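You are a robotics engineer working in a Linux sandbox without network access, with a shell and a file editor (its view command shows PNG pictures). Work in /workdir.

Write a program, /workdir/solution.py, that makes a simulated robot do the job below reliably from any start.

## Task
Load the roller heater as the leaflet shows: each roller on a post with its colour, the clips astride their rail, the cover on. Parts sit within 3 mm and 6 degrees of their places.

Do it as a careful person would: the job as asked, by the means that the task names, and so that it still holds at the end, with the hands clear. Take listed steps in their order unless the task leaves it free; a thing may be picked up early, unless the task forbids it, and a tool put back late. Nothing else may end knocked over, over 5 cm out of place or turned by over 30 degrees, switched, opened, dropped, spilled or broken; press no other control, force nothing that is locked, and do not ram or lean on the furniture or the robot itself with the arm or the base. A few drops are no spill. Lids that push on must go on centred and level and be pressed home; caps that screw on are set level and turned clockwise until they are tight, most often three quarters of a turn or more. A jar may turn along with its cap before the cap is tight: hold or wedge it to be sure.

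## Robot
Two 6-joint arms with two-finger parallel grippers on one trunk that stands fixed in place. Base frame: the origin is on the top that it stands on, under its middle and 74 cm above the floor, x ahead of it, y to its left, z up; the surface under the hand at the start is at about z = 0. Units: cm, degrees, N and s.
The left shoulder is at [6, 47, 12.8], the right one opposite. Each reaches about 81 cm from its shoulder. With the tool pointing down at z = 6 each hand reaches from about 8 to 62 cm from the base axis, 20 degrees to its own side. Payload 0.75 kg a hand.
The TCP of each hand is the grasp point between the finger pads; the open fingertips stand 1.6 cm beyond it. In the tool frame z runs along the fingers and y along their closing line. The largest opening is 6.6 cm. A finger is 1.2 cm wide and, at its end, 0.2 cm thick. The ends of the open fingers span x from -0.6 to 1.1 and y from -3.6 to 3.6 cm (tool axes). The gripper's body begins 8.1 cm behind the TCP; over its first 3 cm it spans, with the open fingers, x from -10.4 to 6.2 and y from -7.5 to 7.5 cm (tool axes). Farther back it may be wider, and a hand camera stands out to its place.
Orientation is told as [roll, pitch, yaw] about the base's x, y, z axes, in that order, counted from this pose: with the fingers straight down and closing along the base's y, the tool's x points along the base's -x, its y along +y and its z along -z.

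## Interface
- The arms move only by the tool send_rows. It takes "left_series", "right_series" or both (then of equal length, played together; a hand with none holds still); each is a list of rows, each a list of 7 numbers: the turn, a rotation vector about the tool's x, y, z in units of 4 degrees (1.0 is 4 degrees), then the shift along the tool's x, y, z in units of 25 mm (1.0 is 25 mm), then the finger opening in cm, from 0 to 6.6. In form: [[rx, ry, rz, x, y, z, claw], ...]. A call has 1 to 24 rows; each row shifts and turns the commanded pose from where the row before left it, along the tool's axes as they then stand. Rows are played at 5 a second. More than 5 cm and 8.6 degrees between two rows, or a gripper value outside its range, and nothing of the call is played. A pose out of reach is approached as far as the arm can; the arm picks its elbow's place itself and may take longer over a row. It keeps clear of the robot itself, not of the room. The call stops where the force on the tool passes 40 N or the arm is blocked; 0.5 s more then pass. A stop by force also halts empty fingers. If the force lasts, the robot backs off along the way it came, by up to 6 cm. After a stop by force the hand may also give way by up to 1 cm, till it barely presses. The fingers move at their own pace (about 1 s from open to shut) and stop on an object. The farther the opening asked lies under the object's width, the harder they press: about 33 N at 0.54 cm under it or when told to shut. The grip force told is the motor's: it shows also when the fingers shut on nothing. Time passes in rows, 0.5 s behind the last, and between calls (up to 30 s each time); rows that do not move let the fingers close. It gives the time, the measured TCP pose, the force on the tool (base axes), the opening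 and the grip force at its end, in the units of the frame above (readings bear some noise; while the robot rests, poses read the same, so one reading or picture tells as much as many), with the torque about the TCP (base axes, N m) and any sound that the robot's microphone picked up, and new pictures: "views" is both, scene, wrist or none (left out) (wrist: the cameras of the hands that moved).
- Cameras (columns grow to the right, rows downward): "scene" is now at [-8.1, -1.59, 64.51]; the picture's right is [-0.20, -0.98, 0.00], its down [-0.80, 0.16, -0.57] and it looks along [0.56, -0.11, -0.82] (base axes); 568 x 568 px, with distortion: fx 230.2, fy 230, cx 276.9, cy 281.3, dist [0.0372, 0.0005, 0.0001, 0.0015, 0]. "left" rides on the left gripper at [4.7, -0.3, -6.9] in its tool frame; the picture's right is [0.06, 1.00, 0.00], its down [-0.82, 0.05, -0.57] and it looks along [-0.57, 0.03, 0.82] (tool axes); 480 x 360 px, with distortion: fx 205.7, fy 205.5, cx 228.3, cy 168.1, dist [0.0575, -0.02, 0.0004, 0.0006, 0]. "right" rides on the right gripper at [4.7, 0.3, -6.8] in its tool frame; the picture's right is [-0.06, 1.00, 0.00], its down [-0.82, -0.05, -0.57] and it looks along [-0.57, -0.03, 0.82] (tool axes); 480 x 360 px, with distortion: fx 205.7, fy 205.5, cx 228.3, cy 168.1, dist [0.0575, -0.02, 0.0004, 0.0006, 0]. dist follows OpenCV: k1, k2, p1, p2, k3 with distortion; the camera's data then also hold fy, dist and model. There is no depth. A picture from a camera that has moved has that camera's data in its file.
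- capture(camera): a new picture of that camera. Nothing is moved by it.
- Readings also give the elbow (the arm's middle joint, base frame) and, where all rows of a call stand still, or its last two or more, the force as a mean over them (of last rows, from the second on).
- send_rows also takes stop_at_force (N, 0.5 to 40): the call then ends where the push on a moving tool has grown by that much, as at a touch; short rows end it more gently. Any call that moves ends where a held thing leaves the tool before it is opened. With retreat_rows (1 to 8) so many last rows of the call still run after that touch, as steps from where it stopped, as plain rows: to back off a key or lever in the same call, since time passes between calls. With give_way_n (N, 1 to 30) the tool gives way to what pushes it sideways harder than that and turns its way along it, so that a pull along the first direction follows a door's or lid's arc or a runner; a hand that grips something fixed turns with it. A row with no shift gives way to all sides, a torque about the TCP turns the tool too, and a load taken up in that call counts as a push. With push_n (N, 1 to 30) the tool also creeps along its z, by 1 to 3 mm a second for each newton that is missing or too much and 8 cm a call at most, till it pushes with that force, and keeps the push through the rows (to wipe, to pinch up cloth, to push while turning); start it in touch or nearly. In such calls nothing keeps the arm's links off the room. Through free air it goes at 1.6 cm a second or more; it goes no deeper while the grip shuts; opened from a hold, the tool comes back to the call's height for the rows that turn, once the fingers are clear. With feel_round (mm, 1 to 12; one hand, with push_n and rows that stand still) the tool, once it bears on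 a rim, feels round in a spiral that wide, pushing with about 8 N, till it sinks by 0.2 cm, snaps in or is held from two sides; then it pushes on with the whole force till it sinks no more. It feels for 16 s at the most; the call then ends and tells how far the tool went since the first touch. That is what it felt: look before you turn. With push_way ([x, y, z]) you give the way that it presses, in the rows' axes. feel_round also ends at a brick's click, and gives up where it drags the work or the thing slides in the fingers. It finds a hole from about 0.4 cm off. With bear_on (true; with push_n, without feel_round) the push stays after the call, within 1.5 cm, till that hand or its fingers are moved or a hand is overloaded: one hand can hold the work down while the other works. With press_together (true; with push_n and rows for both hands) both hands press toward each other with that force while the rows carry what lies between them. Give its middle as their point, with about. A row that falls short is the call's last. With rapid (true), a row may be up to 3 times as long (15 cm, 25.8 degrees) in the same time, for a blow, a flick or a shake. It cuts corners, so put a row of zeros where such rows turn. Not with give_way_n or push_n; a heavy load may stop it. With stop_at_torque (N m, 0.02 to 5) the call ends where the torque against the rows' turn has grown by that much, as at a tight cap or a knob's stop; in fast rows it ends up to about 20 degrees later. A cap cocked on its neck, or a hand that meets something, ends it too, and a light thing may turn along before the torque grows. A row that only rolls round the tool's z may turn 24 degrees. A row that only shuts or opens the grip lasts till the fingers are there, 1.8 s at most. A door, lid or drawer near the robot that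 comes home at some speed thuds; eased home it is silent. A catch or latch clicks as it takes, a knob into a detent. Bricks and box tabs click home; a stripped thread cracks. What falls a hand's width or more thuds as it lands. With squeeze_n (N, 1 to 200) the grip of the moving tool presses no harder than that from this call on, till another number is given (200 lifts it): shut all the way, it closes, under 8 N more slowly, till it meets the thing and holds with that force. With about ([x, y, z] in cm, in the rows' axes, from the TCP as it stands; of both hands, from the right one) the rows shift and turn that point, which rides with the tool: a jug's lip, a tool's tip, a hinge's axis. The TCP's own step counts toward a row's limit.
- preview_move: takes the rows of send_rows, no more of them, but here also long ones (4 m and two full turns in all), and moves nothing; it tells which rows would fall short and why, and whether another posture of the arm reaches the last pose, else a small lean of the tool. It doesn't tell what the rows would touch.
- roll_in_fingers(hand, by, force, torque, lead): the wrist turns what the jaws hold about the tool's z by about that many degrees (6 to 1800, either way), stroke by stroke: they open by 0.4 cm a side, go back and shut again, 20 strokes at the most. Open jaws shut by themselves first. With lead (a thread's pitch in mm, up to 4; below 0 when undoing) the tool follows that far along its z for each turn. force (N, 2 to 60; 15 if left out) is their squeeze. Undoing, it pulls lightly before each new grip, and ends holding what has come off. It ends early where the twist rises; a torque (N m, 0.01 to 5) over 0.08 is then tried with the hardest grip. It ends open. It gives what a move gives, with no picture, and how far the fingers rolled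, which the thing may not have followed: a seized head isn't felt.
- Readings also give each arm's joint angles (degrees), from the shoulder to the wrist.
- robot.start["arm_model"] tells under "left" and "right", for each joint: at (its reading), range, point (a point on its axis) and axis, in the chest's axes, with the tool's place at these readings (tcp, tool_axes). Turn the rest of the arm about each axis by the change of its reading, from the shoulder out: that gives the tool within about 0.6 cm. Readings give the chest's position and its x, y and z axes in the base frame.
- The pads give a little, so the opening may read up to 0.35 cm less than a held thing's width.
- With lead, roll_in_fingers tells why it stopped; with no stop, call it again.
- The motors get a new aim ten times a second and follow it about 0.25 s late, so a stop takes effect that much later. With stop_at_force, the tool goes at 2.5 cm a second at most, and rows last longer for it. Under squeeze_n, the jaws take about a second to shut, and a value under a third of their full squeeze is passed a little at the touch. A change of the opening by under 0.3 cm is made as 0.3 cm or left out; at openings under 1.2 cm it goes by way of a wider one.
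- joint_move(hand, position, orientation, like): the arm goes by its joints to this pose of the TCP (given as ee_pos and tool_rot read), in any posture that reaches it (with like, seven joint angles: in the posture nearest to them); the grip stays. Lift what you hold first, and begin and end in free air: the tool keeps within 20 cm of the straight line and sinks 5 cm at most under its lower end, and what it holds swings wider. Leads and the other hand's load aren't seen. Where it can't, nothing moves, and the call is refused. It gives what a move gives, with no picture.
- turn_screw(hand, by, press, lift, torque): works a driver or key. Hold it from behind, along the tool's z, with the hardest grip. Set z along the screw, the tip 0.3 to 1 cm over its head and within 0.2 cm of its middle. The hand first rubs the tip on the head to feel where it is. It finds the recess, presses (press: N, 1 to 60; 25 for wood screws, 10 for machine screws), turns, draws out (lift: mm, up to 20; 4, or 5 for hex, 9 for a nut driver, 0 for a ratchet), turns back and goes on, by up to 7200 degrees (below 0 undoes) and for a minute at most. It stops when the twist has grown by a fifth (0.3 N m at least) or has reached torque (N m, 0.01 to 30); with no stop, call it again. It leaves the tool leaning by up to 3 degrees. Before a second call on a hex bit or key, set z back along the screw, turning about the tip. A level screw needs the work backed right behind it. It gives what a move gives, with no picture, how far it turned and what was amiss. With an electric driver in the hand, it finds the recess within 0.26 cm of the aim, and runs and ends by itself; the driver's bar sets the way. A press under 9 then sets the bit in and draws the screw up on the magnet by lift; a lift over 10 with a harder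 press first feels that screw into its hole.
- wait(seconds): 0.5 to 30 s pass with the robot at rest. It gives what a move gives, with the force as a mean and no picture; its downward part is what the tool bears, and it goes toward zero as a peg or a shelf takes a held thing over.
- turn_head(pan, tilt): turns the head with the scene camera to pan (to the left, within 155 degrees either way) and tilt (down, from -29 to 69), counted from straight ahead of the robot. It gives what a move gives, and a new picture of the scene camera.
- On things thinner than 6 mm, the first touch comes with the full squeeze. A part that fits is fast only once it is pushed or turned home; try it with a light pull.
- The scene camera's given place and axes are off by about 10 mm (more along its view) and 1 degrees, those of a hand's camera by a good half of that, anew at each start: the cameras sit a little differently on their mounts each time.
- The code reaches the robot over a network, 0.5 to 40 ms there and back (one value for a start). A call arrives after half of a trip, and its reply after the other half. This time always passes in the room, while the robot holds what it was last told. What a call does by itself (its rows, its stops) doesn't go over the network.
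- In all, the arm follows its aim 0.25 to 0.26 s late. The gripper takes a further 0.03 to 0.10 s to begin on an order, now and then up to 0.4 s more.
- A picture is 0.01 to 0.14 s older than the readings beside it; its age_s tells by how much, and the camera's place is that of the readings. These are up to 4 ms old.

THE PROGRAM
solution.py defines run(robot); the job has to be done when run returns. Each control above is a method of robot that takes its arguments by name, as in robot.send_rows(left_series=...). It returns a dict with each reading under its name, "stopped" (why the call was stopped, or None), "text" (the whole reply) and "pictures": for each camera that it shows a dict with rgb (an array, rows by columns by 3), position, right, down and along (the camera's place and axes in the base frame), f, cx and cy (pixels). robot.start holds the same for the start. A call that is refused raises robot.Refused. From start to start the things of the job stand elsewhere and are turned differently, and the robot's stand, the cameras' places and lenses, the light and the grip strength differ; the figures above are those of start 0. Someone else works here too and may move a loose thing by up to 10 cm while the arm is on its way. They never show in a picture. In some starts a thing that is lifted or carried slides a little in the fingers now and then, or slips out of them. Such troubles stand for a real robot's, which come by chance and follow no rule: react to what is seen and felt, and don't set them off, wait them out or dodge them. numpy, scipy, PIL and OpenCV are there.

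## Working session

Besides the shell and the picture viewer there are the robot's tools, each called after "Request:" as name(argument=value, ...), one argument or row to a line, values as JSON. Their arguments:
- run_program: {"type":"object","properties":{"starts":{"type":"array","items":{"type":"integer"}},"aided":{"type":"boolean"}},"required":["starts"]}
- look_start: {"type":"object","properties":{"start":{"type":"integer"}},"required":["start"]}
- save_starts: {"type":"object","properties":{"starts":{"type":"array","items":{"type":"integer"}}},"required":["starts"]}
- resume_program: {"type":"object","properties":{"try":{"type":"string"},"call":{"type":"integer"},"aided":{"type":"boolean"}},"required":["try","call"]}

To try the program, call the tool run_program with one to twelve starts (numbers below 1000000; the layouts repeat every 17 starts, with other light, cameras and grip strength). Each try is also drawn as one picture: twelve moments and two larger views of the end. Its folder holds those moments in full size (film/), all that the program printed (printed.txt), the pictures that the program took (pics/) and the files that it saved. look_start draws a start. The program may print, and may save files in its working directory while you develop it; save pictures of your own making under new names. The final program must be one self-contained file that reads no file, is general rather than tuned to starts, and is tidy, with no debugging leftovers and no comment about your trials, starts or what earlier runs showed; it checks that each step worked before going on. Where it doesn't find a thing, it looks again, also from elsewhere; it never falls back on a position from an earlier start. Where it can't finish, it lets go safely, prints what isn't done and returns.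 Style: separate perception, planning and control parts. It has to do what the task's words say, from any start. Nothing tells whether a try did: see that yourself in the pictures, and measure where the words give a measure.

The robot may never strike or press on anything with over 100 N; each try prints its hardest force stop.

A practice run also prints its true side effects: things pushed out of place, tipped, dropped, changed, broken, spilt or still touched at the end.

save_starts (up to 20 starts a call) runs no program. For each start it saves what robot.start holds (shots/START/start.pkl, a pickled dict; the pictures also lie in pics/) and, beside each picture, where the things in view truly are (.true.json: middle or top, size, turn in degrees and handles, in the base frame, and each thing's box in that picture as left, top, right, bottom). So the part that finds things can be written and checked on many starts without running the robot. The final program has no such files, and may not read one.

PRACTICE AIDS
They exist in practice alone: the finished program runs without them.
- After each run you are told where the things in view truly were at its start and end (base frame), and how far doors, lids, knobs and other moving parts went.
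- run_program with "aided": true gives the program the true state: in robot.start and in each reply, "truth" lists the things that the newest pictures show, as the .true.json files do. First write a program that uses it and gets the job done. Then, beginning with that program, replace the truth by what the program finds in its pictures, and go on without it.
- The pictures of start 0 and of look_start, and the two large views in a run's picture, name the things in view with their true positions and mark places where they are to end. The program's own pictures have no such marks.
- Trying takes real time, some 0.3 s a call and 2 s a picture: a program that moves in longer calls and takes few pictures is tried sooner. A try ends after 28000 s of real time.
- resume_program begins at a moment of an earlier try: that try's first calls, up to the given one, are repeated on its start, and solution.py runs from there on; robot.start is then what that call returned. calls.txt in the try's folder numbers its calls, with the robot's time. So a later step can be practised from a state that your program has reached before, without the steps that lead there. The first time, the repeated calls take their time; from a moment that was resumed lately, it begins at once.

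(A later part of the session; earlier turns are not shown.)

```bash
cd /workdir && cat dev/t.sh dev/tx.sh; dev/t.sh 055_start178 690 730 | cut -c1-220; echo ------; dev/t.sh 055_start184 412 436 | cut -c1-220; echo; dev/t.sh 055_start184 675 700 | cut -c1-220
```

```text
#!/bin/bash
# t.sh run from to
awk -v a=${2:-0} -v b=${3:-99999} '$1>=a && $1<=b' /workdir/runs/$1/trace.txt | sed 's/  */ /g; s/ sd \[.*//; s/-0\.0\([] ]\)/0\1/g; s/ 0\.\([0-9]\)/ .\1/g; s/\[0\./[./g; s/-0\./-./g' | cut -c1-150
#!/bin/bash
# tx.sh run [grep -E pattern]: compact experiment trace
sed 's/  */ /g; s/ sd \[.*//; s/-0\.0\([] ]\)/0\1/g; s/ 0\.\([0-9]\)/ .\1/g; s/\[0\./[./g; s/-0\./-./g' /workdir/runs/$1/trace.txt | grep -E "${2:-.}" | cut -c1-200
 690 go l [39.75 2.27 6.57] miss [.1 .2 -.1] [-.04 -.07 -.18] b0.0 P16.5 L[.03 .17 -.07] F [5 -6 22] w 1.59
 691 go l [39.73 2.28 6.26] miss [.0 -.2 -.1] [-.01 -.08 .12] b0.0 P17.9 L[.15 .24 .06] F [3 -2 18] w 1.59
 691 pressed to 26 N, left -.12 miss [-.01 -.08] push 17 max 18
 692 go l [39.70 2.30 6.15] miss [.1 -.1 0] [.01 -.10 -.14] b0.0 P17.0 L[.13 .38 .12] F [2 -1 20] w 1.59
 693 go l [39.72 2.34 5.70] miss [-.4 .2 0] [-.01 -.14 .20] b0.0 P18.0 L[-.07 .32 -.11] F [-1 4 18] w 1.59
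 694 go l [39.72 2.35 5.36] miss [-.5 .1 0] [-.01 -.16 .09] b0.0 P16.5 L[-.06 .13 -.08] F [-3 5 17] w 1.59
 695 go l [39.74 2.35 5.27] miss [-.4 .1 .0] [-.02 -.15 -.08] b0.0 P15.9 L[-.03 -.11 -.04] F [-0 3 18] w 1.59
 695 pressed to 26 N, left .08 miss [-.02 -.15] push 16 max 18
 696 go l [39.72 2.30 5.12] miss [-.1 -.3 -.2] [-.01 -.10 -.10] b0.0 P16.4 L[.13 -.40 -.05] F [-12 20 14] w 1.59
 697 go l [39.71 2.30 5.12] miss [.2 -.2 -.1] [-.00 -.11 -.24] b0.0 P17.2 L[.17 .11 .06] F [9 -11 29] w 1.59
 698 go l [39.74 2.30 5.11] miss [.0 .1 0] [-.03 -.10 -.25] b0.0 P19.0 L[.06 .13 .03] F [4 -3 28] w 1.59
 699 go l [39.75 2.31 5.11] miss [-.1 .2 .1] [-.03 -.11 -.24] b0.0 P20.8 L[.01 .08 .08] F [5 -5 31] w 1.59
 700 go l [39.75 2.31 5.11] miss [-.1 .3 0] [-.04 -.11 -.26] b0.0 P22.6 L[-.02 .15 -.07] F [2 -2 29] w 1.59
 701 STOPPED stopped (left hand): the force on the tool passed its limit at 40 N (the readings are from after the stop); the commanded pose is now the
 701 SETBACK the left arm stopped short: stopped (left hand): the force on the tool passed its limit at 40 N (the readings are from after the stop); t
 701 PRINT the left arm stopped short: stopped (left hand): the force on the tool passed its limit at 40 N (the readings are from after the stop); the
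 701 RECOVER
 702 fingers .0 -> 1.59
 703 fingers 2.29 -> 2.29
 704 go l [39.78 1.97 16.14] miss [1.4 1.1 .2] [-.00 .10 -1.64] b0.0 F [-14 21 -8] w 2.29
 705 CHECK_SEATED
 706 fit heater 113/124 s0.00 at [30.13 -3.78 .06] yaw 8.4 tilt .0 d [0 .0 -.3][.03 .01 .06]
 706 fit clip 81/88 s0.92 at [39.68 2.32 5.32] yaw -171.4 tilt 2.5 d [-1.3 -2.1 .1][.06 -.14 .27]
 706 SEEN 13 [-1.3 -2.1 .1][.06 -.14 .27] eye [.0 -.3 1.0]
 707 go l [30.54 -.55 15.96] miss [.6 .3 .1] [-.10 .07 -.46] b0.0 F [8 -18 4] w 6.59
 708 fit heater 133/141 s0.00 at [30.10 -3.87 .05] yaw 8.7 tilt .2 d [-.1 .2 0][-.02 -.07 .05]
 708 fit clip 72/94 s0.88 at [39.65 2.20 4.97] yaw -171.8 tilt 1.9 d [-1.2 -1.4 -.5][.05 -.05 -.04]
 708 SEEN 13 [-1.2 -1.4 -.5][.05 -.05 -.04] eye [.6 -.3 .8]
 708 SITS 13 [-1.7 -1.8 .0][.05 -.06 -.05] n 2 felt None
 708 PLAN ('right', 'cover', '[42.9 -35.0 9.6]', 'grasp', 0, 'pitch 0', 'slot', 14, '[.0 .0 4.3]', 'tilt 0', 'cost 1.3')
 708 PARK
 709 go l [24.20 44.97 26.26] miss [.1 .9 .3] [-.20 .03 -.26] b0.0 F [7 -1 6] w 6.59
 709 PICK
 710 go r [43.10 -35.02 15.46] miss [-.4 .7 .1] [-.25 .06 -.31] b0.0 F [-10 -4 -2] w 3.15
 711 find cover 156/222 s0.89 at [42.89 -34.72 .56] yaw 89.0 tilt .5 d [.5 .1 -.9][.24 -.04 .06]
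 712 go r [43.28 -34.73 15.51] miss [-.3 .7 -.3] [-.31 .01 -.30] b0.0 F [-10 -4 -4] w 3.15
 713 go r [43.12 -34.77 14.23] miss [-.1 .3 .0] [-.15 .05 -.15] b0.0 F [1 0 5] w 3.15
 714 go r [43.05 -34.69 13.47] miss [-.1 .2 .0] [-.08 -.03 .04] b0.1 F [1 -1 5] w 3.15
 715 go r [42.99 -34.63 12.73] miss [0 -.2 .0] [-.02 -.09 .04] b0.1 F [1 -0 5] w 3.15
 716 find cover 146/212 s0.89 at [42.92 -34.73 .58] yaw 88.9 tilt .4 d [.3 .2 0][-.02 .05 .02]
 717 go r [42.92 -34.64 11.40] miss [0 -.2 0] [.05 -.05 .03] b-.1 F [1 1 5] w 3.15
 718 go r [43.00 -34.70 10.71] miss [.1 .0 -.1] [-.03 .01 -.01] b-.1 F [1 0 5] w 3.15
 719 go r [42.97 -34.72 9.97] miss [.1 .0 .0] [.00 .02 .04] b-.1 F [1 -1 6] w 3.15
 720 fingers .0 -> 1.55
 721 STOPPED stopped in row 7 (right hand): the held thing left the tool; the commanded pose is now the measured one
 721 SETBACK the right arm stopped short: stopped in row 7 (right hand): the held thing left the tool; the commanded pose is now the measured one
 721 PRINT the right arm stopped short: stopped in row 7 (right hand): the held thing left the tool; the commanded pose is now the measured one
 721 RECOVER
 722 fingers .0 -> .0
 723 fingers .7 -> .59
 724 go r [43.20 -34.65 20.22] miss [-.6 1.8 .0] [-.21 -.08 -.95] b0.0 F [2 -1 -6] w .59
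 725 SURVEY
 725 EXAMINE
 726 go r [40.81 -35.50 18.84] miss [-.1 .4 -.3] [-.20 .02 -.24] b0.0 F [11 5 3] w 6.55
 728 go r [43.22 -42.88 18.53] miss [.4 .1 .1] [-.10 .11 .07] b0.0 F [0 0 3] w 6.55
 730 go r [34.97 -34.94 18.88] miss [-.5 .4 -.3] [-.04 .09 -.29] b0.0 F [9 5 3] w 6.55
------
 412 go l [32.86 -6.34 5.52] miss [.6 .1 -.4] [-.12 .04 -.31] b-.1 P6.1 F [6 -11 15] w 2.15
 413 go l [32.86 -6.31 5.51] miss [.2 .0 -.2] [-.12 .01 -.24] b-.1 P7.9 F [-3 14 6] w 2.15
 414 go l [32.89 -6.34 5.50] miss [.3 .2 -.1] [-.15 .05 -.24] b-.1 P9.3 F [6 -9 12] w 2.15
 415 go l [32.85 -6.32 5.49] miss [.3 -.1 -.4] [-.11 .02 -.24] b-.1 P10.7 F [2 4 8] w 2.15
 416 go l [32.84 -6.33 5.49] miss [.4 -.2 -.3] [-.10 .03 -.25] b-.1 P12.1 F [11 -24 23] w 2.15
 417 go l [32.86 -6.32 5.49] miss [.3 0 -.5] [-.12 .02 -.25] b-.1 P13.6 F [6 -10 16] w 2.15
 418 go l [32.86 -6.32 5.49] miss [.3 0 -.5] [-.12 .02 -.25] b-.1 P15.0 F [8 -12 20] w 2.15
 419 go l [32.86 -6.33 5.48] miss [.3 0 -.5] [-.12 .03 -.24] b-.1 P16.5 F [5 -3 16] w 2.15
 420 go l [32.86 -6.33 5.48] miss [.3 0 -.5] [-.12 .03 -.25] b-.1 P17.9 F [7 -10 20] w 2.15
 421 go l [32.84 -6.34 5.47] miss [.4 -.2 -.4] [-.10 .04 -.24] b-.1 P19.3 F [6 -5 19] w 2.15
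 422 go l [32.84 -6.34 5.47] miss [.4 -.2 -.4] [-.10 .04 -.25] b-.1 P20.7 F [7 -5 21] w 2.15
 423 STOPPED stopped in row 1 (left hand): the force on the tool passed its limit at 40 N (the readings are from after the stop); the commanded pose i
 423 SETBACK the left arm stopped short: stopped in row 1 (left hand): the force on the tool passed its limit at 40 N (the readings are from after the
 423 PRINT the left arm stopped short: stopped in row 1 (left hand): the force on the tool passed its limit at 40 N (the readings are from after the s
 423 RECOVER
 424 fingers .0 -> 2.15
 425 fingers 2.8499999999999996 -> 2.84
 426 go l [32.73 -6.49 16.47] miss [2.3 .6 .1] [-.01 .22 -1.97] b0.0 F [-6 20 -7] w 2.84
 427 CHECK_SEATED
 428 fit heater 72/89 s0.00 at [32.41 -2.46 -.01] yaw -1.5 tilt .3 d [.0 -.3 .1][.02 .02 -.01]
 428 fit small green roller 43/46 s0.75 at [32.80 -6.36 4.97] yaw -21.5 tilt 1.1 d [-.7 -.7 0][.06 -.07 -.02]
 428 SEEN 7 [-.7 -.7 0][.06 -.07 -.02] eye [-.5 0 .9]
 428 SITS 7 [-.7 -.7 0][.06 -.07 -.02] n 1 felt None
 428 PLAN ('right', 'clip', '[26.5 -35.3 2.4]', 'grasp', 3, 'pitch 24', 'slot', 13, '[10.4 4.5 5.0]', 'tilt 0', 'cost 16.2')
 428 PARK
 430 go l [24.20 44.91 26.07] miss [.1 .5 0] [-.20 .09 -.07] b0.0 F [9 -2 5] w 2.84
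 430 PICK
 431 go r [27.27 -40.50 15.76] miss [.8 .3 0] [-.29 .14 -.04] b0.0 F [1 0 6] w 3.5
 432 find clip 140/178 s0.88 at [26.42 -35.40 .69] yaw 90.4 tilt .0 d [0 0 85.2][-.11 -.10 .19]
 432 SETBACK a clip has moved
 432 PRINT a clip has moved
 432 RECOVER
 433 PLAN ('right', 'clip', '[23.1 -22.8 2.4]', 'grasp', 2, 'pitch 16', 'slot', 13, '[10.4 4.5 5.0]', 'tilt 0', 'cost 16.8')
 433 PICK
 434 go r [24.10 -26.08 15.78] miss [-.3 .4 0] [-.39 .16 .00] b0.0 F [-2 -3 0] w 3.5
 435 find clip 135/160 s0.85 at [23.13 -22.83 .60] yaw -15.0 tilt .0 d [0 .0 .6][.06 -.06 .10]
 436 go r [23.26 -22.94 15.89] miss [-.3 .2 .2] [-.13 .11 -.02] b0.0 F [-6 -9 -4] w 3.5

 675 go r [42.53 -7.42 7.01] miss [-.1 .0 .2] [-.03 .01 -.23] b0.4 P6.7 L[-.06 -.21 .11] F [6 2 19] w 1.58
 676 go r [42.52 -7.41 6.90] miss [0 .2 .1] [-.02 -.00 -.14] b0.4 P8.5 L[.05 .02 .15] F [7 6 20] w 1.58
 677 go r [42.51 -7.41 6.88] miss [-.1 .3 0] [-.01 -.00 -.23] b0.4 P9.6 L[.05 .07 .05] F [2 1 19] w 1.58
 678 go r [42.48 -7.41 6.79] miss [-.2 .1 -.2] [.02 .00 -.16] b0.4 P11.4 L[-.03 .19 -.30] F [0 -2 17] w 1.58
 679 go r [42.49 -7.39 6.51] miss [.0 -.1 .2] [.01 -.02 .03] b0.4 P12.6 L[.01 -.13 .25] F [-12 -13 12] w 1.58
 680 go r [42.51 -7.37 6.31] miss [-.1 .1 -.1] [-.01 -.04 .07] b0.4 P12.4 L[.01 .28 -.08] F [6 7 19] w 1.58
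 680 pressed to 26 N, left -.07 miss [-.01 -.04] push 12 max 13
 681 go r [42.47 -7.34 6.26] miss [-.2 .1 -.1] [.03 -.07 -.19] b0.4 P11.8 L[.03 .01 -.08] F [-10 -11 13] w 1.58
 682 go r [42.48 -7.36 5.94] miss [.1 -.2 -.1] [.02 -.05 .06] b0.4 P13.3 L[.02 -.41 -.10] F [-8 -7 13] w 1.58
 683 go r [42.50 -7.37 5.89] miss [-.1 .2 -.1] [-.00 -.04 -.20] b0.4 P12.8 L[.03 -.02 -.08] F [9 10 27] w 1.58
 684 go r [42.51 -7.37 5.89] miss [-.3 .3 -.1] [-.01 -.04 -.25] b0.4 P14.3 L[.03 .23 -.08] F [10 11 28] w 1.58
 685 go r [42.49 -7.38 5.90] miss [-.3 .2 0] [.01 -.03 -.26] b0.4 P16.3 L[.01 .18 -.02] F [-11 -8 15] w 1.58
 686 go r [42.49 -7.39 5.90] miss [-.1 .1 .1] [.01 -.02 -.25] b0.4 P18.3 L[.02 -.17 .12] F [-12 -11 18] w 1.58
 687 go r [42.49 -7.39 5.89] miss [-.1 .1 0] [.00 -.02 -.24] b0.4 P20.2 L[.02 -.17 .01] F [2 4 27] w 1.58
 688 STOPPED stopped (right hand): the force on the tool passed its limit at 40 N (the readings are from after the stop); the commanded pose is now th
 688 SETBACK the right arm stopped short: stopped (right hand): the force on the tool passed its limit at 40 N (the readings are from after the stop);
 688 PRINT the right arm stopped short: stopped (right hand): the force on the tool passed its limit at 40 N (the readings are from after the stop); t
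 688 RECOVER
 689 fingers .0 -> 1.58
 690 fingers 2.2800000000000002 -> 2.28
 691 go r [42.74 -7.03 16.01] miss [-1.5 1.5 .0] [-.20 -.15 -1.51] b0.0 F [-16 -18 -9] w 2.28
 692 CHECK_SEATED
 693 fit heater 143/146 s0.00 at [32.23 -2.60 .11] yaw -1.9 tilt .1 d [.1 .1 0][-.02 .01 .11]
 693 fit clip 86/90 s0.92 at [42.48 -7.40 5.88] yaw -2.6 tilt 2.3 d [-2.0 1.2 -.8][-.00 .05 .78]
 693 SEEN 10 [-2.0 1.2 -.8][-.00 .05 .78] eye [0 -.3 1.0]
 694 go r [37.48 -6.37 15.94] miss [-.2 .5 -.3] [-.14 -.09 -.44] b0.0 F [10 12 2] w 6.53
 695 fit heater 103/110 s0.00 at [32.21 -2.64 .08] yaw -1.7 tilt .0 d [.0 .0 .1][-.03 -.03 .08]
 695 fit clip 97/107 s0.86 at [42.37 -7.36 5.69] yaw -2.7 tilt 5.0 d [-2.3 4.4 -.9][-.11 .09 .62]
 695 SEEN 10 [-2.3 4.4 -.9][-.11 .09 .62] eye [-.5 -.3 .8]
 695 SITS 10 [-1.6 2.8 -.6][-.06 .11 .63] n 2 felt None
 696 go r [42.62 -7.26 15.13] miss [-.3 .4 .4] [-.08 -.01 -.20] b0.0 F [-14 -15 -6] w 2.31
 697 fit heater 133/137 s0.00 at [32.23 -2.62 .07] yaw -1.8 tilt .1 d [.1 .0 .0][-.02 -.01 .07]
 698 go r [42.73 -7.20 12.44] miss [-.3 .6 .0] [-.20 -.09 -.13] b0.1 F [4 3 6] w 2.31
 699 go r [42.54 -7.26 11.06] miss [-.3 .2 -.1] [-.01 -.03 .03] b0.2 F [-1 -1 3] w 2.31
 700 go r [42.49 -7.28 10.23] miss [.3 -.5 -.3] [.04 -.01 .13] b0.4 F [-3 -3 3] w 2.31
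```

```bash
cd /workdir && cat src/80_arm.py src/90_job.py
```

```text
# =============================================================================
# Control
# =============================================================================

FIRM, SQUEEZE = 26.0, 28.0  # the hardest push and the grip, in newtons


class Setback(Exception):
    """A step did not work; the job takes stock before it goes on."""


def waypoints(start, end):
    """Poses from start to end, each within one row's limits of the one before."""
    change = to_twist(inverse(start) @ end)
    count = int(max(np.degrees(np.linalg.norm(change[:3])) / 8.2, np.linalg.norm(change[3:]) / 4.5)) + 1
    return [start @ from_twist(change * (k + 1) / count) for k in range(count)]


def row(start, end, opening):
    step = to_twist(inverse(start) @ end)
    return np.r_[np.degrees(step[:3]) / 4, step[3:] / 2.5, opening].tolist()


class Arm:
    """Brings one hand to true poses, learning on the way by how much each joint trails its command.

    The bias corrects the sag and the friction that are expected, and is learnt in free air. In
    contact the soft joints serve as springs: thrust is the deflection that gives the push, and
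    strain makes up for the rest of their lag but fades, so that the hand follows a guide.
    For the finest work the other joints are locked, and only the shoulder's lift and the wrist move.
    """

    FINE, COARSE = [1, 3, 4], [0, 2, 5]
    GAIN = np.array([0.7, 0.9, 0.7, 0.7, 0.7, 0.7])
    COMPLIANCE = 32.8 / np.array([80, 250, 250, 45, 45, 10])  # degrees that a joint gives way, per N cm / degree

    def __init__(self, robot, hand):
        self.robot, self.hand, self.opening = robot, hand, FULLY_OPEN
        reading = read_tool_pose(robot.start, hand)
        self.model = HandModel(hand, inverse(reading) @ read_camera_pose(robot.start["pictures"][hand]))
        self.read(robot.start)
        self.goal, self.heading, self.bias, self.drags = self.tool, np.zeros(6), np.zeros((2, 6)), [5.0]
        self.command = forward_kinematics(hand, self.q + self.trail())
        self.unload()

    @property
    def tool(self):
        return self.model.tool(self.q)

    @property
    def load(self):
        """What bears the hand up, beyond the friction that the readings show on the way down."""
        return self.force[2] - np.median(self.drags[-9:])

    def read(self, reply):
        self.reading, self.q = reply, inverse_kinematics(self.hand, read_tool_pose(reply, self.hand))
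        self.width, self.force = reply[self.hand + "_gripper_width"], np.array(reply[self.hand + "_wrist_force"])

    def unload(self):
        self.thrust, self.strain, self.pushes, self.locked = np.zeros(6), np.zeros(6), [0.0], None

    def lock(self, tool, point):
        """Keep the coarse joints as they are in that pose: their jerks would throw the point aside."""
        self.locked = self.model.joints(within_reach(self.model, tool, apply(tool, point)))
        self.heading[self.COARSE] = 0, 0.4, 0

    def slopes(self, point):
        """How that point of the tool moves with a degree of each joint."""
        return np.array([apply(self.model.tool(self.q + step) - self.tool, point) for step in np.eye(6)])

    def attainable(self, goal, point):
        """The goal, leant about that point of the tool where reach is short or joints are locked."""
        target = apply(goal, point)
        if self.locked is None:
            return within_reach(self.model, goal, target)
        q, slopes = self.locked.copy(), self.slopes(point)[self.FINE]
        for _ in range(4):
            q[self.FINE] += np.linalg.solve(slopes.T, target - apply(self.model.tool(q), point))
        return self.model.tool(q)

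    def trail(self):
        """By how much the joints trail through weight and friction."""
        reach = np.linalg.norm(self.goal[:2, 3] - shoulder(self.hand)[:2])
        sag, friction = self.bias + [[0, 0.25 - 0.035 * reach, -0.6, 0, -0.25, 0],
                                     [0.12, 0.42 + 0.014 * reach, 0.5, 0.1, 0.24, 0.15]]
        return sag + self.heading * friction

    def learn(self, lag):
        self.bias = self.bias + lag / 2 * [np.ones(6), self.heading]

    def play(self, commands, **options):
        """Send commanded poses as rows."""
        path = [self.command]
        for command in commands:
            path += waypoints(path[-1], command)
        for first in range(0, len(path) - 1, 24):
            piece = path[first:first + 25]
            rows = [row(start, end, self.opening) for start, end in zip(piece, piece[1:])]
            reply = self.robot.send_rows(**{self.hand + "_series": rows}, **options)
            self.command = piece[-1]
            self.read(reply)
            if reply["stopped"] or "out of reach" in reply["text"]:
                self.resume_from(reply)
        astray = to_twist(inverse(self.command) @ read_tool_pose(reply, self.hand))
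        if np.linalg.norm(astray[:3]) > np.radians(12) or np.linalg.norm(astray[3:]) > 7:
            self.resume_from(reply)
        return reply

    def resume_from(self, reply):
        self.command, self.goal, self.bias = read_tool_pose(reply, self.hand), self.tool, np.zeros((2, 6))
        self.unload()
        raise Setback(f"the {self.hand} arm stopped short: {reply['stopped'] or 'out of reach'}")

    def set_joints(self, command):
        """Send a nearby commanded pose as a joint move, which holds its aim better than a row. Tells if it went."""
        angles = Rotation.from_matrix(command[:3, :3] @ TOOL_DOWN).as_euler("xyz", degrees=True)
        like = np.insert(inverse_kinematics(self.hand, command), 2, 0)
        try:
            reply = self.robot.joint_move(hand=self.hand, position=command[:3, 3].tolist(),
                                          orientation=angles.tolist(), like=like.tolist())
        except self.robot.Refused:
            return False
        self.command = command
        self.read(reply)
        if reply["stopped"]:
            self.resume_from(reply)
        return True

    def settle(self):
        """Command the very pose that is read: at the start and after a stop the command is known only roughly."""
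        if self.set_joints(read_tool_pose(self.reading, self.hand)):
            self.goal = self.tool

    def follow(self, goals, point):
        """Move that point of the tool through true poses. Returns the joints' lag."""
        commands, wanted = [], self.q
        for goal in goals:
            self.goal = self.attainable(goal, point)
            last, wanted = wanted, self.model.joints(self.goal)
            self.heading = np.clip(self.heading + 8 * (wanted - last), -1, 1)
            commands.append(forward_kinematics(self.hand, wanted + self.trail() + self.thrust + self.strain))
        if self.locked is None or not self.set_joints(commands[-1]):
            self.play(commands)
        return self.GAIN * (wanted - self.q)

    def miss(self, goal, point):
        """The shift that would bring that point of the tool to where the goal has it."""
        return apply(goal, point) - apply(self.tool, point)

    def travel(self, goal, point=np.zeros(3)):
        """Swing over to a pose that is clear of everything."""
        self.bias = np.zeros((2, 6))
        self.learn(0.5 * self.follow(swing(self.model, self.goal, self.attainable(goal, point)), point))

    def lower(self, goal, point, within=0.15, way_up=Z):
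        """Come down on the goal through free air, or until the hand meets something. Returns the height left."""
        for _ in range(16):
            height = -self.miss(goal, point)[2]
            if height < within:
                break
            step = min(height, max(0.7, 0.55 * (height - 0.5)))
            lag = self.follow([shifted(goal, (height - step) * way_up)], point)
            if self.load > 6:
                break
            self.learn(lag)
            if height + self.miss(goal, point)[2] > 0.45:
                self.drags.append(max(self.force[2], self.drags[0]))
        return -self.miss(goal, point)[2]

    def creep(self, goal, point):
        """Come down the last of the way in short steps, each only while that point is right over its place."""
        for _ in range(14):
            miss = self.miss(goal, point)
            if -miss[2] < 0.12:
                break
            step = 0.35 if np.linalg.norm(miss[:2]) < 0.08 else 0.0
            lag = self.follow([shifted(goal, max(-miss[2] - step, 0) * Z)], point)
            if self.load > 6:
                break
            self.learn(0.7 * lag)

    def press(self, goal, point, force):
        """Go down toward the goal along a guide, until it takes that force. Returns the height left."""
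        slopes = self.slopes(point)[:, 2]
        give = self.COMPLIANCE * slopes
        high, low = (self.model.joints(self.attainable(shifted(goal, rise * Z), point)) for rise in (0.1, 0))
        for _ in range(40):
            height, push = -self.miss(goal, point)[2], self.pushes[-1]
            if height < 0.12 or push > force or push > 15 and np.linalg.norm(self.force) > 36:
                break
            stride = np.interp(push, (2, 7), (0.7, 0.25)) if self.locked is None else 0.25
            target = shifted(goal, max(height - stride, 0) * Z)
            lag = self.follow([target], point)
            short = -self.miss(target, point)[2]
            self.pushes.append(max(push + 1.2 * short / (slopes @ give), 0))
            self.thrust = -self.pushes[-1] * give
            self.strain = 0.7 * self.strain + lag + self.GAIN * 10 * (high - low) * short
        return -self.miss(goal, point)[2]

    def relax(self):
        """Stop pressing or pulling, and stay where the hand has got to, without springing back."""
        self.goal, self.heading = self.tool, 0.6 * self.heading
        self.unload()
        self.follow([self.goal], np.zeros(3))

    def rock_up(self, goal, point, axis):
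        """Work a tight part up toward the goal by rocking it about that point. Returns the height left.

        A plain pull would lift the light thing that the part sits on. Near the goal the pull is
        eased, so that the hand gets there only once that thing no longer hangs on the part.
        """
        rolls = [Rotation.from_rotvec(np.radians(4.4) * way * axis).as_matrix() for way in 4 * (1, 1, 0, -1, -1, 0)]
        pull = 0.9
        for _ in range(24):
            height = self.miss(goal, point)[2]
            if height < 0:
                break
            pulled = shifted(goal, min(pull - height, 0.45) * Z)
            self.follow([turned_about(pulled, R, apply(pulled, point)) for R in rolls], point)
            left = self.miss(goal, point)[2]
            self.strain += self.GAIN * (self.model.joints(shifted(goal, -left * Z)) - self.q)
            pull = np.clip(pull + 0.2 - (height - left), 0.6, 1.8)
        self.relax()
        return self.miss(goal, point)[2]

    def rise(self, height, point=np.zeros(3)):
        """Go straight up, gently at first, until that point of the tool is at the height."""
        start = self.goal
        self.unload()
        for _ in range(3):
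            low = apply(self.tool, point)[2]
            if low > height - 0.5:
                return
            heights = np.r_[low + 0.1, low + 0.35, np.linspace(low, height, int((height - low) / 1.2) + 2)[1:]]
            self.learn(self.follow([shifted(start, rise * Z) for rise in heights - apply(start, point)[2]], point))

    def set_fingers(self, opening):
        self.opening = min(opening, FULLY_OPEN)
        self.play([self.command] * 2, squeeze_n=SQUEEZE)

    def picture(self):
        return self.play([self.command], views="wrist")["pictures"][self.hand]

    def look(self):
        picture = self.picture()
        return self.model.view(picture, self.q, self.width)


FINGERTIP = np.array([0.3, 0.0, 1.75])
MOST_REPAIRS = 7  # how often a part that doesn't sit home is set right
DECK_POINTS = np.array(list(itertools.product(np.arange(-13, 13.1, 0.5), np.arange(-7, 7.1, 0.5), [DECK_TOP])))


class Scout:
    """Moves the cameras about to find the heater and the parts, one hand over the table at a time."""

    def __init__(self, robot, table):
        self.robot, self.table, self.out = robot, table, set(HANDS)
        self.arms = {hand: Arm(robot, hand) for hand in HANDS}
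        self.models = {hand: arm.model for hand, arm in self.arms.items()}
        self.calibrated, self.heater_lost = False, False

    def park(self, hand):
        arm = self.arms[hand]
        arm.rise(CARRY, FINGERTIP)
        arm.travel(tool_pose((24, 45 * SIDE[hand], 26)))
        self.out.discard(hand)

    def park_both(self):
        for hand in sorted(self.out):
            self.park(hand)

    def take_turn(self, hand):
        for other in self.out - {hand}:
            self.park(other)
        self.out.add(hand)
        return self.arms[hand]

    def look(self, arm):
        view = arm.look()
        if self.calibrated:
            self.table.bare += wood_votes(view, CELLS)
        return view

    def look_from(self, hand, tool):
        arm = self.take_turn(hand)
        arm.opening = FULLY_OPEN
        arm.travel(tool)
        return self.look(arm)

    # ---- The heater ----

    def locate_heater(self):
        """Find the heater with the head's camera, the hands out of the way."""
        self.park_both()
        for pan, tilt in ((0, 58), (-20, 52), (20, 52), (0, 45)):
            picture = self.robot.turn_head(pan=pan, tilt=tilt)["pictures"]["scene"]
            fit = find_heater(View(picture, read_camera_pose(picture), SCENE_DOUBT), self.table.loaded)
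            if fit:
                self.table.heater = on_table(fit.pose)
                return
        raise Setback("the heater is not to be seen")

    def regain_heater(self):
        """Find the heater with the head's camera, then closely with that of an empty hand."""
        self.locate_heater()
        table = self.table
        for hand in (hand for hand in HANDS if not table.hold or hand != table.hold.hand):
            for tool in heater_vantages(self.models[hand], table.heater, 3):
                fit = find_heater(self.look_from(hand, tool), table.loaded, table.heater, 5, 15)
                if fit:
                    table.heater, self.heater_lost = on_table(fit.pose), False
                    return
        raise Setback("the hands' cameras did not find the heater")

    def calibrate(self):
        """Learn where the cameras sit and how far the joints' readings are off, from views of the heater."""
        table, sightings = self.table, []
        self.locate_heater()
        for hand, arm in self.arms.items():
            arm.model.reset()
            arm.goal = arm.tool
            arm.settle()
            if not arm.model.fit_mount(self.robot.start["pictures"][hand], self.robot.start[hand + "_gripper_width"]):
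                arm.model.fit_mount(arm.picture(), arm.width)
        for hand in HANDS:
            for tool in heater_vantages(self.models[hand], table.heater, 6):
< truncated lines 328-468 >
...sight_heater(view, table.loaded)
        return sighting

    def sight_from_aside(self, move):
        """Look across the rail, from where a clip's height and lean show best."""
        for hand, tool in side_stations(self.models, self.table, move.slot, move.hand):
            sighting = self.sight_seated(self.look_from(hand, tool), move)
            if sighting:
                return [sighting]
        return []


class Job:
    """Moves the parts one by one, and takes stock after every step.

    unchecked   the move whose part may be on its seat but has not been seen there yet
    felt        how high over its seat that part was felt to stop
    tamped      whether that part has been pressed on from above
    attempt     the tool pose that the present step is meant to reach
    faults      what is amiss with parts that could not be set right, by slot
    nudges      how far along the rail, away from the camera, a clip's aim is moved after failed tries, by slot
    """

    def __init__(self, robot):
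        self.table, self.troubles = Table(), (Setback, robot.Refused, ValueError)
        self.scout = Scout(robot, self.table)
        self.planner = Planner(self.scout.models, self.table)
        self.unchecked, self.felt, self.tamped, self.attempt = None, None, False, None
        self.repairs, self.faults, self.nudges = Counter(), {}, Counter()

    # ---- Picking ----

    def grip(self, arm, kind, grasp, place):
        """Come down on a part and close the fingers on it."""
        if arm.lower(place @ grasp.tool, grasp.pinch, way_up=way_up(place @ grasp.tool)) > 0.6:
            raise Setback(f"the fingers did not get down to the {kind.name}")
        arm.set_fingers(0.0)
        if abs(arm.width - grasp.width) > 0.4:
            raise Setback(f"the fingers missed the {kind.name}")
        self.table.hold, self.table.lost = Hold(kind, arm.hand, grasp, place), None

    def lift(self, arm, hold):
        place = arm.tool @ hold.place
        arm.rise(aloft(hold.kind, place)[2, 3], hold.foot)

    def pick(self, arm, move):
        part, grasp, kind = move.part, move.grasp, move.part.kind
        tool = self.attempt = part.place @ move.pick_turn @ grasp.tool
        over = kind.span(part.place)[1] + 1.0 - apply(tool, FINGERTIP)[2]
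        rise = max(CARRY + 1 - apply(tool, FINGERTIP)[2], over + 2)
        arm.opening = min(grasp.width + PICK_MARGIN, FULLY_OPEN)
        if tilt_of(tool) > 150:
            arm.travel(roomy(arm.hand, drawn_back(tool, rise)), grasp.pinch)
            self.scout.sight_part(arm, part, 2.0, 12)
        hover = shifted(part.place @ move.pick_turn @ grasp.tool, over * way_up(tool))
        arm.travel(shifted(hover, (rise - over) * Z), grasp.pinch)
        arm.lower(hover, grasp.pinch, within=0.4)
        self.scout.sight_part(arm, part, 1.2, 0)
        self.table.lose(kind, part.place)
        self.grip(arm, kind, grasp, part.place @ move.pick_turn)
        if kind is CLIP and self.table.on_heater(part.middle):
            self.draw_off(arm, self.table.hold)
        else:
            self.lift(arm, self.table.hold)

    # ---- Placing ----

    def let_go(self, arm, margin):
        self.table.hold = None
        arm.set_fingers(arm.width + margin)
        arm.rise(max(CARRY + 1, apply(arm.tool, FINGERTIP)[2] + 4.5), FINGERTIP)

    def put_down(self, arm, hold, place):
        """Put the held part down on the table."""
        self.attempt = place @ hold.grasp.tool
        arm.travel(aloft(hold.kind, place) @ hold.grasp.tool, hold.foot)
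        recognised = self.scout.sight_hold(arm, hold) is not None
        arm.lower(shifted(place, 0.6 * Z) @ hold.grasp.tool, hold.foot)
        height = arm.press(shifted(place, -0.6 * Z) @ hold.grasp.tool, hold.foot, 4) - 0.6
        arm.relax()
        if height > (0.45 if recognised and place is not hold.origin else 1.0):
            self.table.rule_out(place[:3, 3])
            raise Setback(f"something is in the way where the {hold.kind.name} is to be put down")
        self.table.note(Part(hold.kind, arm.tool @ hold.place))
        self.let_go(arm, PICK_MARGIN)

    def aim(self, arm, hold, place):
        """Look at the held part and at the heater. Returns the tool's pose with the part in that place."""
        view = self.scout.sight_hold(arm, hold)
        if not view:
            raise Setback(f"the {hold.kind.name} is not in the hand as it should be")
        if hold.kind is COVER:
            view.unveil(apply(self.table.heater, DECK_POINTS))
        return self.scout.sight_heater(view, self.table.loaded) @ place @ hold.grasp.tool

    def come_over(self, arm, hold, place):
        """Bring the held part down to a look's distance over its post, rail or deck. Returns the aim from there."""
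        home = self.aim(arm, hold, place)
        if hold.kind is CLIP:
            arm.lock(shifted(home, 1.3 * Z), hold.foot)
        arm.lower(shifted(home, (hold.kind.entry + 1.1) * Z), hold.foot, within=0.4)
        return self.aim(arm, hold, place)

    def touch_down(self, arm, hold, home):
        """Go down the rest of the way. A clip stays where its teeth first meet the rail, so it needs the most care."""
        if hold.kind is CLIP:
            arm.lock(arm.tool, hold.foot)
            arm.creep(shifted(home, (CLIP.entry - 0.25) * Z), hold.foot)
        else:
            for height in (0.6, 0.25):
                arm.lower(shifted(home, (hold.kind.entry + height) * Z), hold.foot, within=0.25)

    def enter(self, arm, hold, place):
        """Bring the held part from above onto its post, rail or deck. Returns the tool's pose with the part home."""
        kind = hold.kind
        for _ in range(4):
            home = self.come_over(arm, hold, place)
            if np.linalg.norm(arm.miss(home, hold.foot)[:2]) < 0.3:
                self.touch_down(arm, hold, home)
                if self.press_to(arm, home, max(kind.entry - 0.9, 0.1), kind.resistance) < 0.35:
                    return home
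                arm.relax()
            arm.rise(place[2, 3] + kind.entry + 3, hold.foot)
        raise Setback(f"the {kind.name} does not go into its place")

    def press_to(self, arm, home, height, force):
        """Press the held part down to that height over its seat. Returns the height left."""
        return arm.press(shifted(home, height * Z), self.table.hold.foot, min(force, FIRM))

    def press_home(self, arm, hold, home, extra):
        """Press the held part down until it takes that much more force than it took to slide, and let go."""
        if hold.kind is CLIP:  # it slides in the fingers until their tips bear on its shoulders
            home = shifted(home, (CLIP_SHOULDER - apply(hold.grasp.tool, [TIP_NEAR, TIP_FAR])[:, 2].min()) * Z)
        self.press_to(arm, home, 0.12, FIRM)
        pressed = self.press_to(arm, home, -0.8, max(arm.pushes) + extra) - 0.8
        arm.relax()
        self.felt = min(pressed, -arm.miss(home, hold.foot)[2])
        self.let_go(arm, RELEASE_MARGIN)

    def seat(self, arm, hold, move):
        seat = self.table.heater @ move.place
        self.attempt = seat @ hold.grasp.tool
        arm.travel(aloft(hold.kind, seat) @ hold.grasp.tool, hold.foot)
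        self.unchecked, self.felt, self.tamped = move, None, False
        aside = overshoot(move.grasp) + self.nudges[move.slot] if hold.kind is CLIP else 0.0
        self.press_home(arm, hold, self.enter(arm, hold, move.place @ upright(0, aside)), hold.kind.press)

    def draw_off(self, arm, hold):
        """Take the held clip off the rail again: once its teeth stand on a divider, no push brings it home.

        That swivels it in the fingers, so it has to be put down and gripped anew before it goes back on.
        """
        start, self.felt = arm.tool, None
        hold.held_by(hold.grasp._replace(makeshift=True))
        clear = shifted(start, (DECK_TOP + CLIP.entry + 0.8 - apply(start, hold.foot)[2]) * Z)
        if arm.rock_up(clear, hold.foot, self.table.heater[:3, 0]) > 0.2:
            arm.press(start, hold.foot, 6)
            arm.relax()
            raise Setback("the clip does not come off its rail")
        self.unchecked = None
        self.lift(arm, hold)

    def check_seated(self, move):
        """See that the part that was put in last sits home, and set it right if it doesn't."""
        table, kind, sighting = self.table, move.part.kind, self.scout.sight_from_above(move)
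        if not sighting:
            self.unchecked = None
            table.lose(kind, table.heater @ move.place)
            raise Setback(f"the {kind.name} is not on its seat")
        sits = merged(kind, [sighting, *(self.scout.sight_from_aside(move) if kind is CLIP else [])], self.felt)
        self.faults.pop(move.slot, None)
        height = max(sits[2, 3], (self.felt or 0) - 0.12)
        if height > kind.proud or tilt_of(sits) > kind.lean:
            self.faults[move.slot] = f"is {height:.1f} cm high and tilted by {tilt_of(sits):.0f} degrees"
        if move.slot not in self.faults or self.repairs[move.slot] == MOST_REPAIRS:
            table.loaded, self.unchecked = table.loaded | {move.slot}, None
        else:
            self.repairs[move.slot] += 1
            self.repair(move, sits)

    def tamp(self, arm, place, grasp):
        """Press a clip home with the fingertips between its wings: beside it they may have met a roller."""
        tool = place @ grasp.tool
        tool = shifted(tool, apply(place, CLIP_BACK * Z) - apply(tool, FINGERTIP))
        self.felt, self.tamped = None, True
        arm.set_fingers(0.1)
        arm.lower(shifted(tool, 0.4 * Z), FINGERTIP)
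        arm.press(shifted(tool, -0.9 * Z), FINGERTIP, FIRM)
        arm.relax()
        arm.rise(CARRY + 1, FINGERTIP)

    def repair(self, move, sits):
        """Press a roller, or a clip that is past the dividers, home; else take the part off, to put it on anew."""
        table, kind, arm = self.table, move.part.kind, self.scout.take_turn(move.hand)
        if kind is COVER:
            table.loose, self.unchecked = [Part(kind, table.heater @ move.place @ sits)], None
            return
        off = upright(*apply(sits, kind.shape.middle) - kind.shape.middle)
        arm.opening = move.grasp.width + RELEASE_MARGIN
        arm.travel(shifted(table.heater @ move.place @ off @ move.grasp.tool, 5.5 * Z), move.grasp.pinch)
        heater = self.scout.glimpse_heater(self.scout.look(arm), table.loaded | {move.slot}, table.heater)
        table.heater, seat = on_table(heater), heater @ move.place
        if kind is CLIP and not self.tamped and sits[2, 3] < 0.42 and tilt_of(sits) < kind.lean:
            self.tamp(arm, seat @ off, move.grasp)
            return
        self.grip(arm, kind, move.grasp, seat @ off)
        if kind is CLIP:
            self.draw_off(arm, table.hold)
            self.nudges[move.slot] -= np.clip(2 * (sits[1, 3] - 0.06), -0.07, 0.07)
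        else:
            self.press_home(arm, table.hold, seat @ move.grasp.tool, 2 * kind.press)

    # ---- The whole job ----

    def engaged(self, arm, hold):
        """Whether the held part is on its post or rail already."""
        if not self.unchecked:
            return False
        x, y, z = apply(inverse(self.table.heater @ self.unchecked.place) @ arm.tool, hold.foot)
        return np.hypot(x, y) < 1.0 and z < hold.kind.entry - 0.55

    def recover(self):
        """Find out whether a hand still holds its part, and bring the hands up to where they can move freely."""
        for hand in sorted(self.scout.out):
            arm, hold = self.scout.arms[hand], self.table.hold
            if hold and hold.hand == hand:
                arm.set_fingers(0.0)
                if arm.width < 0.4:
                    self.table.lose(hold.kind, arm.tool @ hold.place, 15)
                elif not self.engaged(arm, hold):
                    self.unchecked = None
                    self.lift(arm, hold)
                    arm.settle()
                    continue
            if arm.opening == 0:
                self.let_go(arm, RELEASE_MARGIN)
            arm.rise(CARRY + 1, FINGERTIP)
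            arm.settle()

    def move_a_part(self):
        """Pick up the next part, or place the one that is held."""
        table, move = self.table, self.planner.next_move()
        if not move and not table.hold:
            self.scout.survey_anew()
            raise Setback("no hand can bring the next part to its place")
        arm = self.scout.take_turn(move.hand if move else table.hold.hand)
        if not table.hold:
            self.pick(arm, move)
        elif move and move.slot is not None:
            self.seat(arm, table.hold, move)
        else:
            self.put_down(arm, table.hold, move.place if move else table.hold.origin)

    def advance(self):
        """Take the next step."""
        table, scout = self.table, self.scout
        if not scout.calibrated:
            scout.calibrate()
        elif scout.heater_lost:
            scout.regain_heater()
        elif self.unchecked:
            self.check_seated(self.unchecked)
        elif not table.hold and table.missing() and (table.lost or not table.candidates()):
            scout.survey()
            if not table.candidates():
                raise Setback("not found: " + ", ".join(kind.name for kind in table.missing()))
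        else:
            self.move_a_part()

    def work(self):
        """Take steps until the heater is loaded or the steps lead nowhere."""
        setbacks, steps, shaken = Counter(), 0, False
        while self.table.open_slots() and steps < 50 and max(setbacks.values(), default=0) < 5:
            done, steps, self.attempt = len(self.table.loaded), steps + 1, None
            try:
                if shaken:
                    self.recover()
                    shaken = False
                self.advance()
            except self.troubles as setback:
                print(setback)
                setbacks[str(setback)] += 1
                self.table.mishaps += [] if self.attempt is None else [self.attempt]
                shaken = True
            if len(self.table.loaded) > done:
                setbacks, steps = Counter(), 0

    def wind_up(self):
        """Put down what is still held, take the hands clear, and tell what isn't done."""
        for _ in range(4):
            try:
                self.recover()
                hold = self.table.hold
                if hold:
                    self.put_down(self.scout.take_turn(hold.hand), hold, self.planner.refuge(hold))
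                self.scout.park_both()
                break
            except self.troubles as setback:
                print(setback)
        for kind, count in self.table.needed().items():
            print(f"not done: {count} x {kind.name} not in place")
        for slot, fault in self.faults.items():
            print(f"not done: a {SLOTS[slot][0].name} {fault}")


def run(robot):
    job = Job(robot)
    try:
        job.work()
    finally:
        job.wind_up()
```

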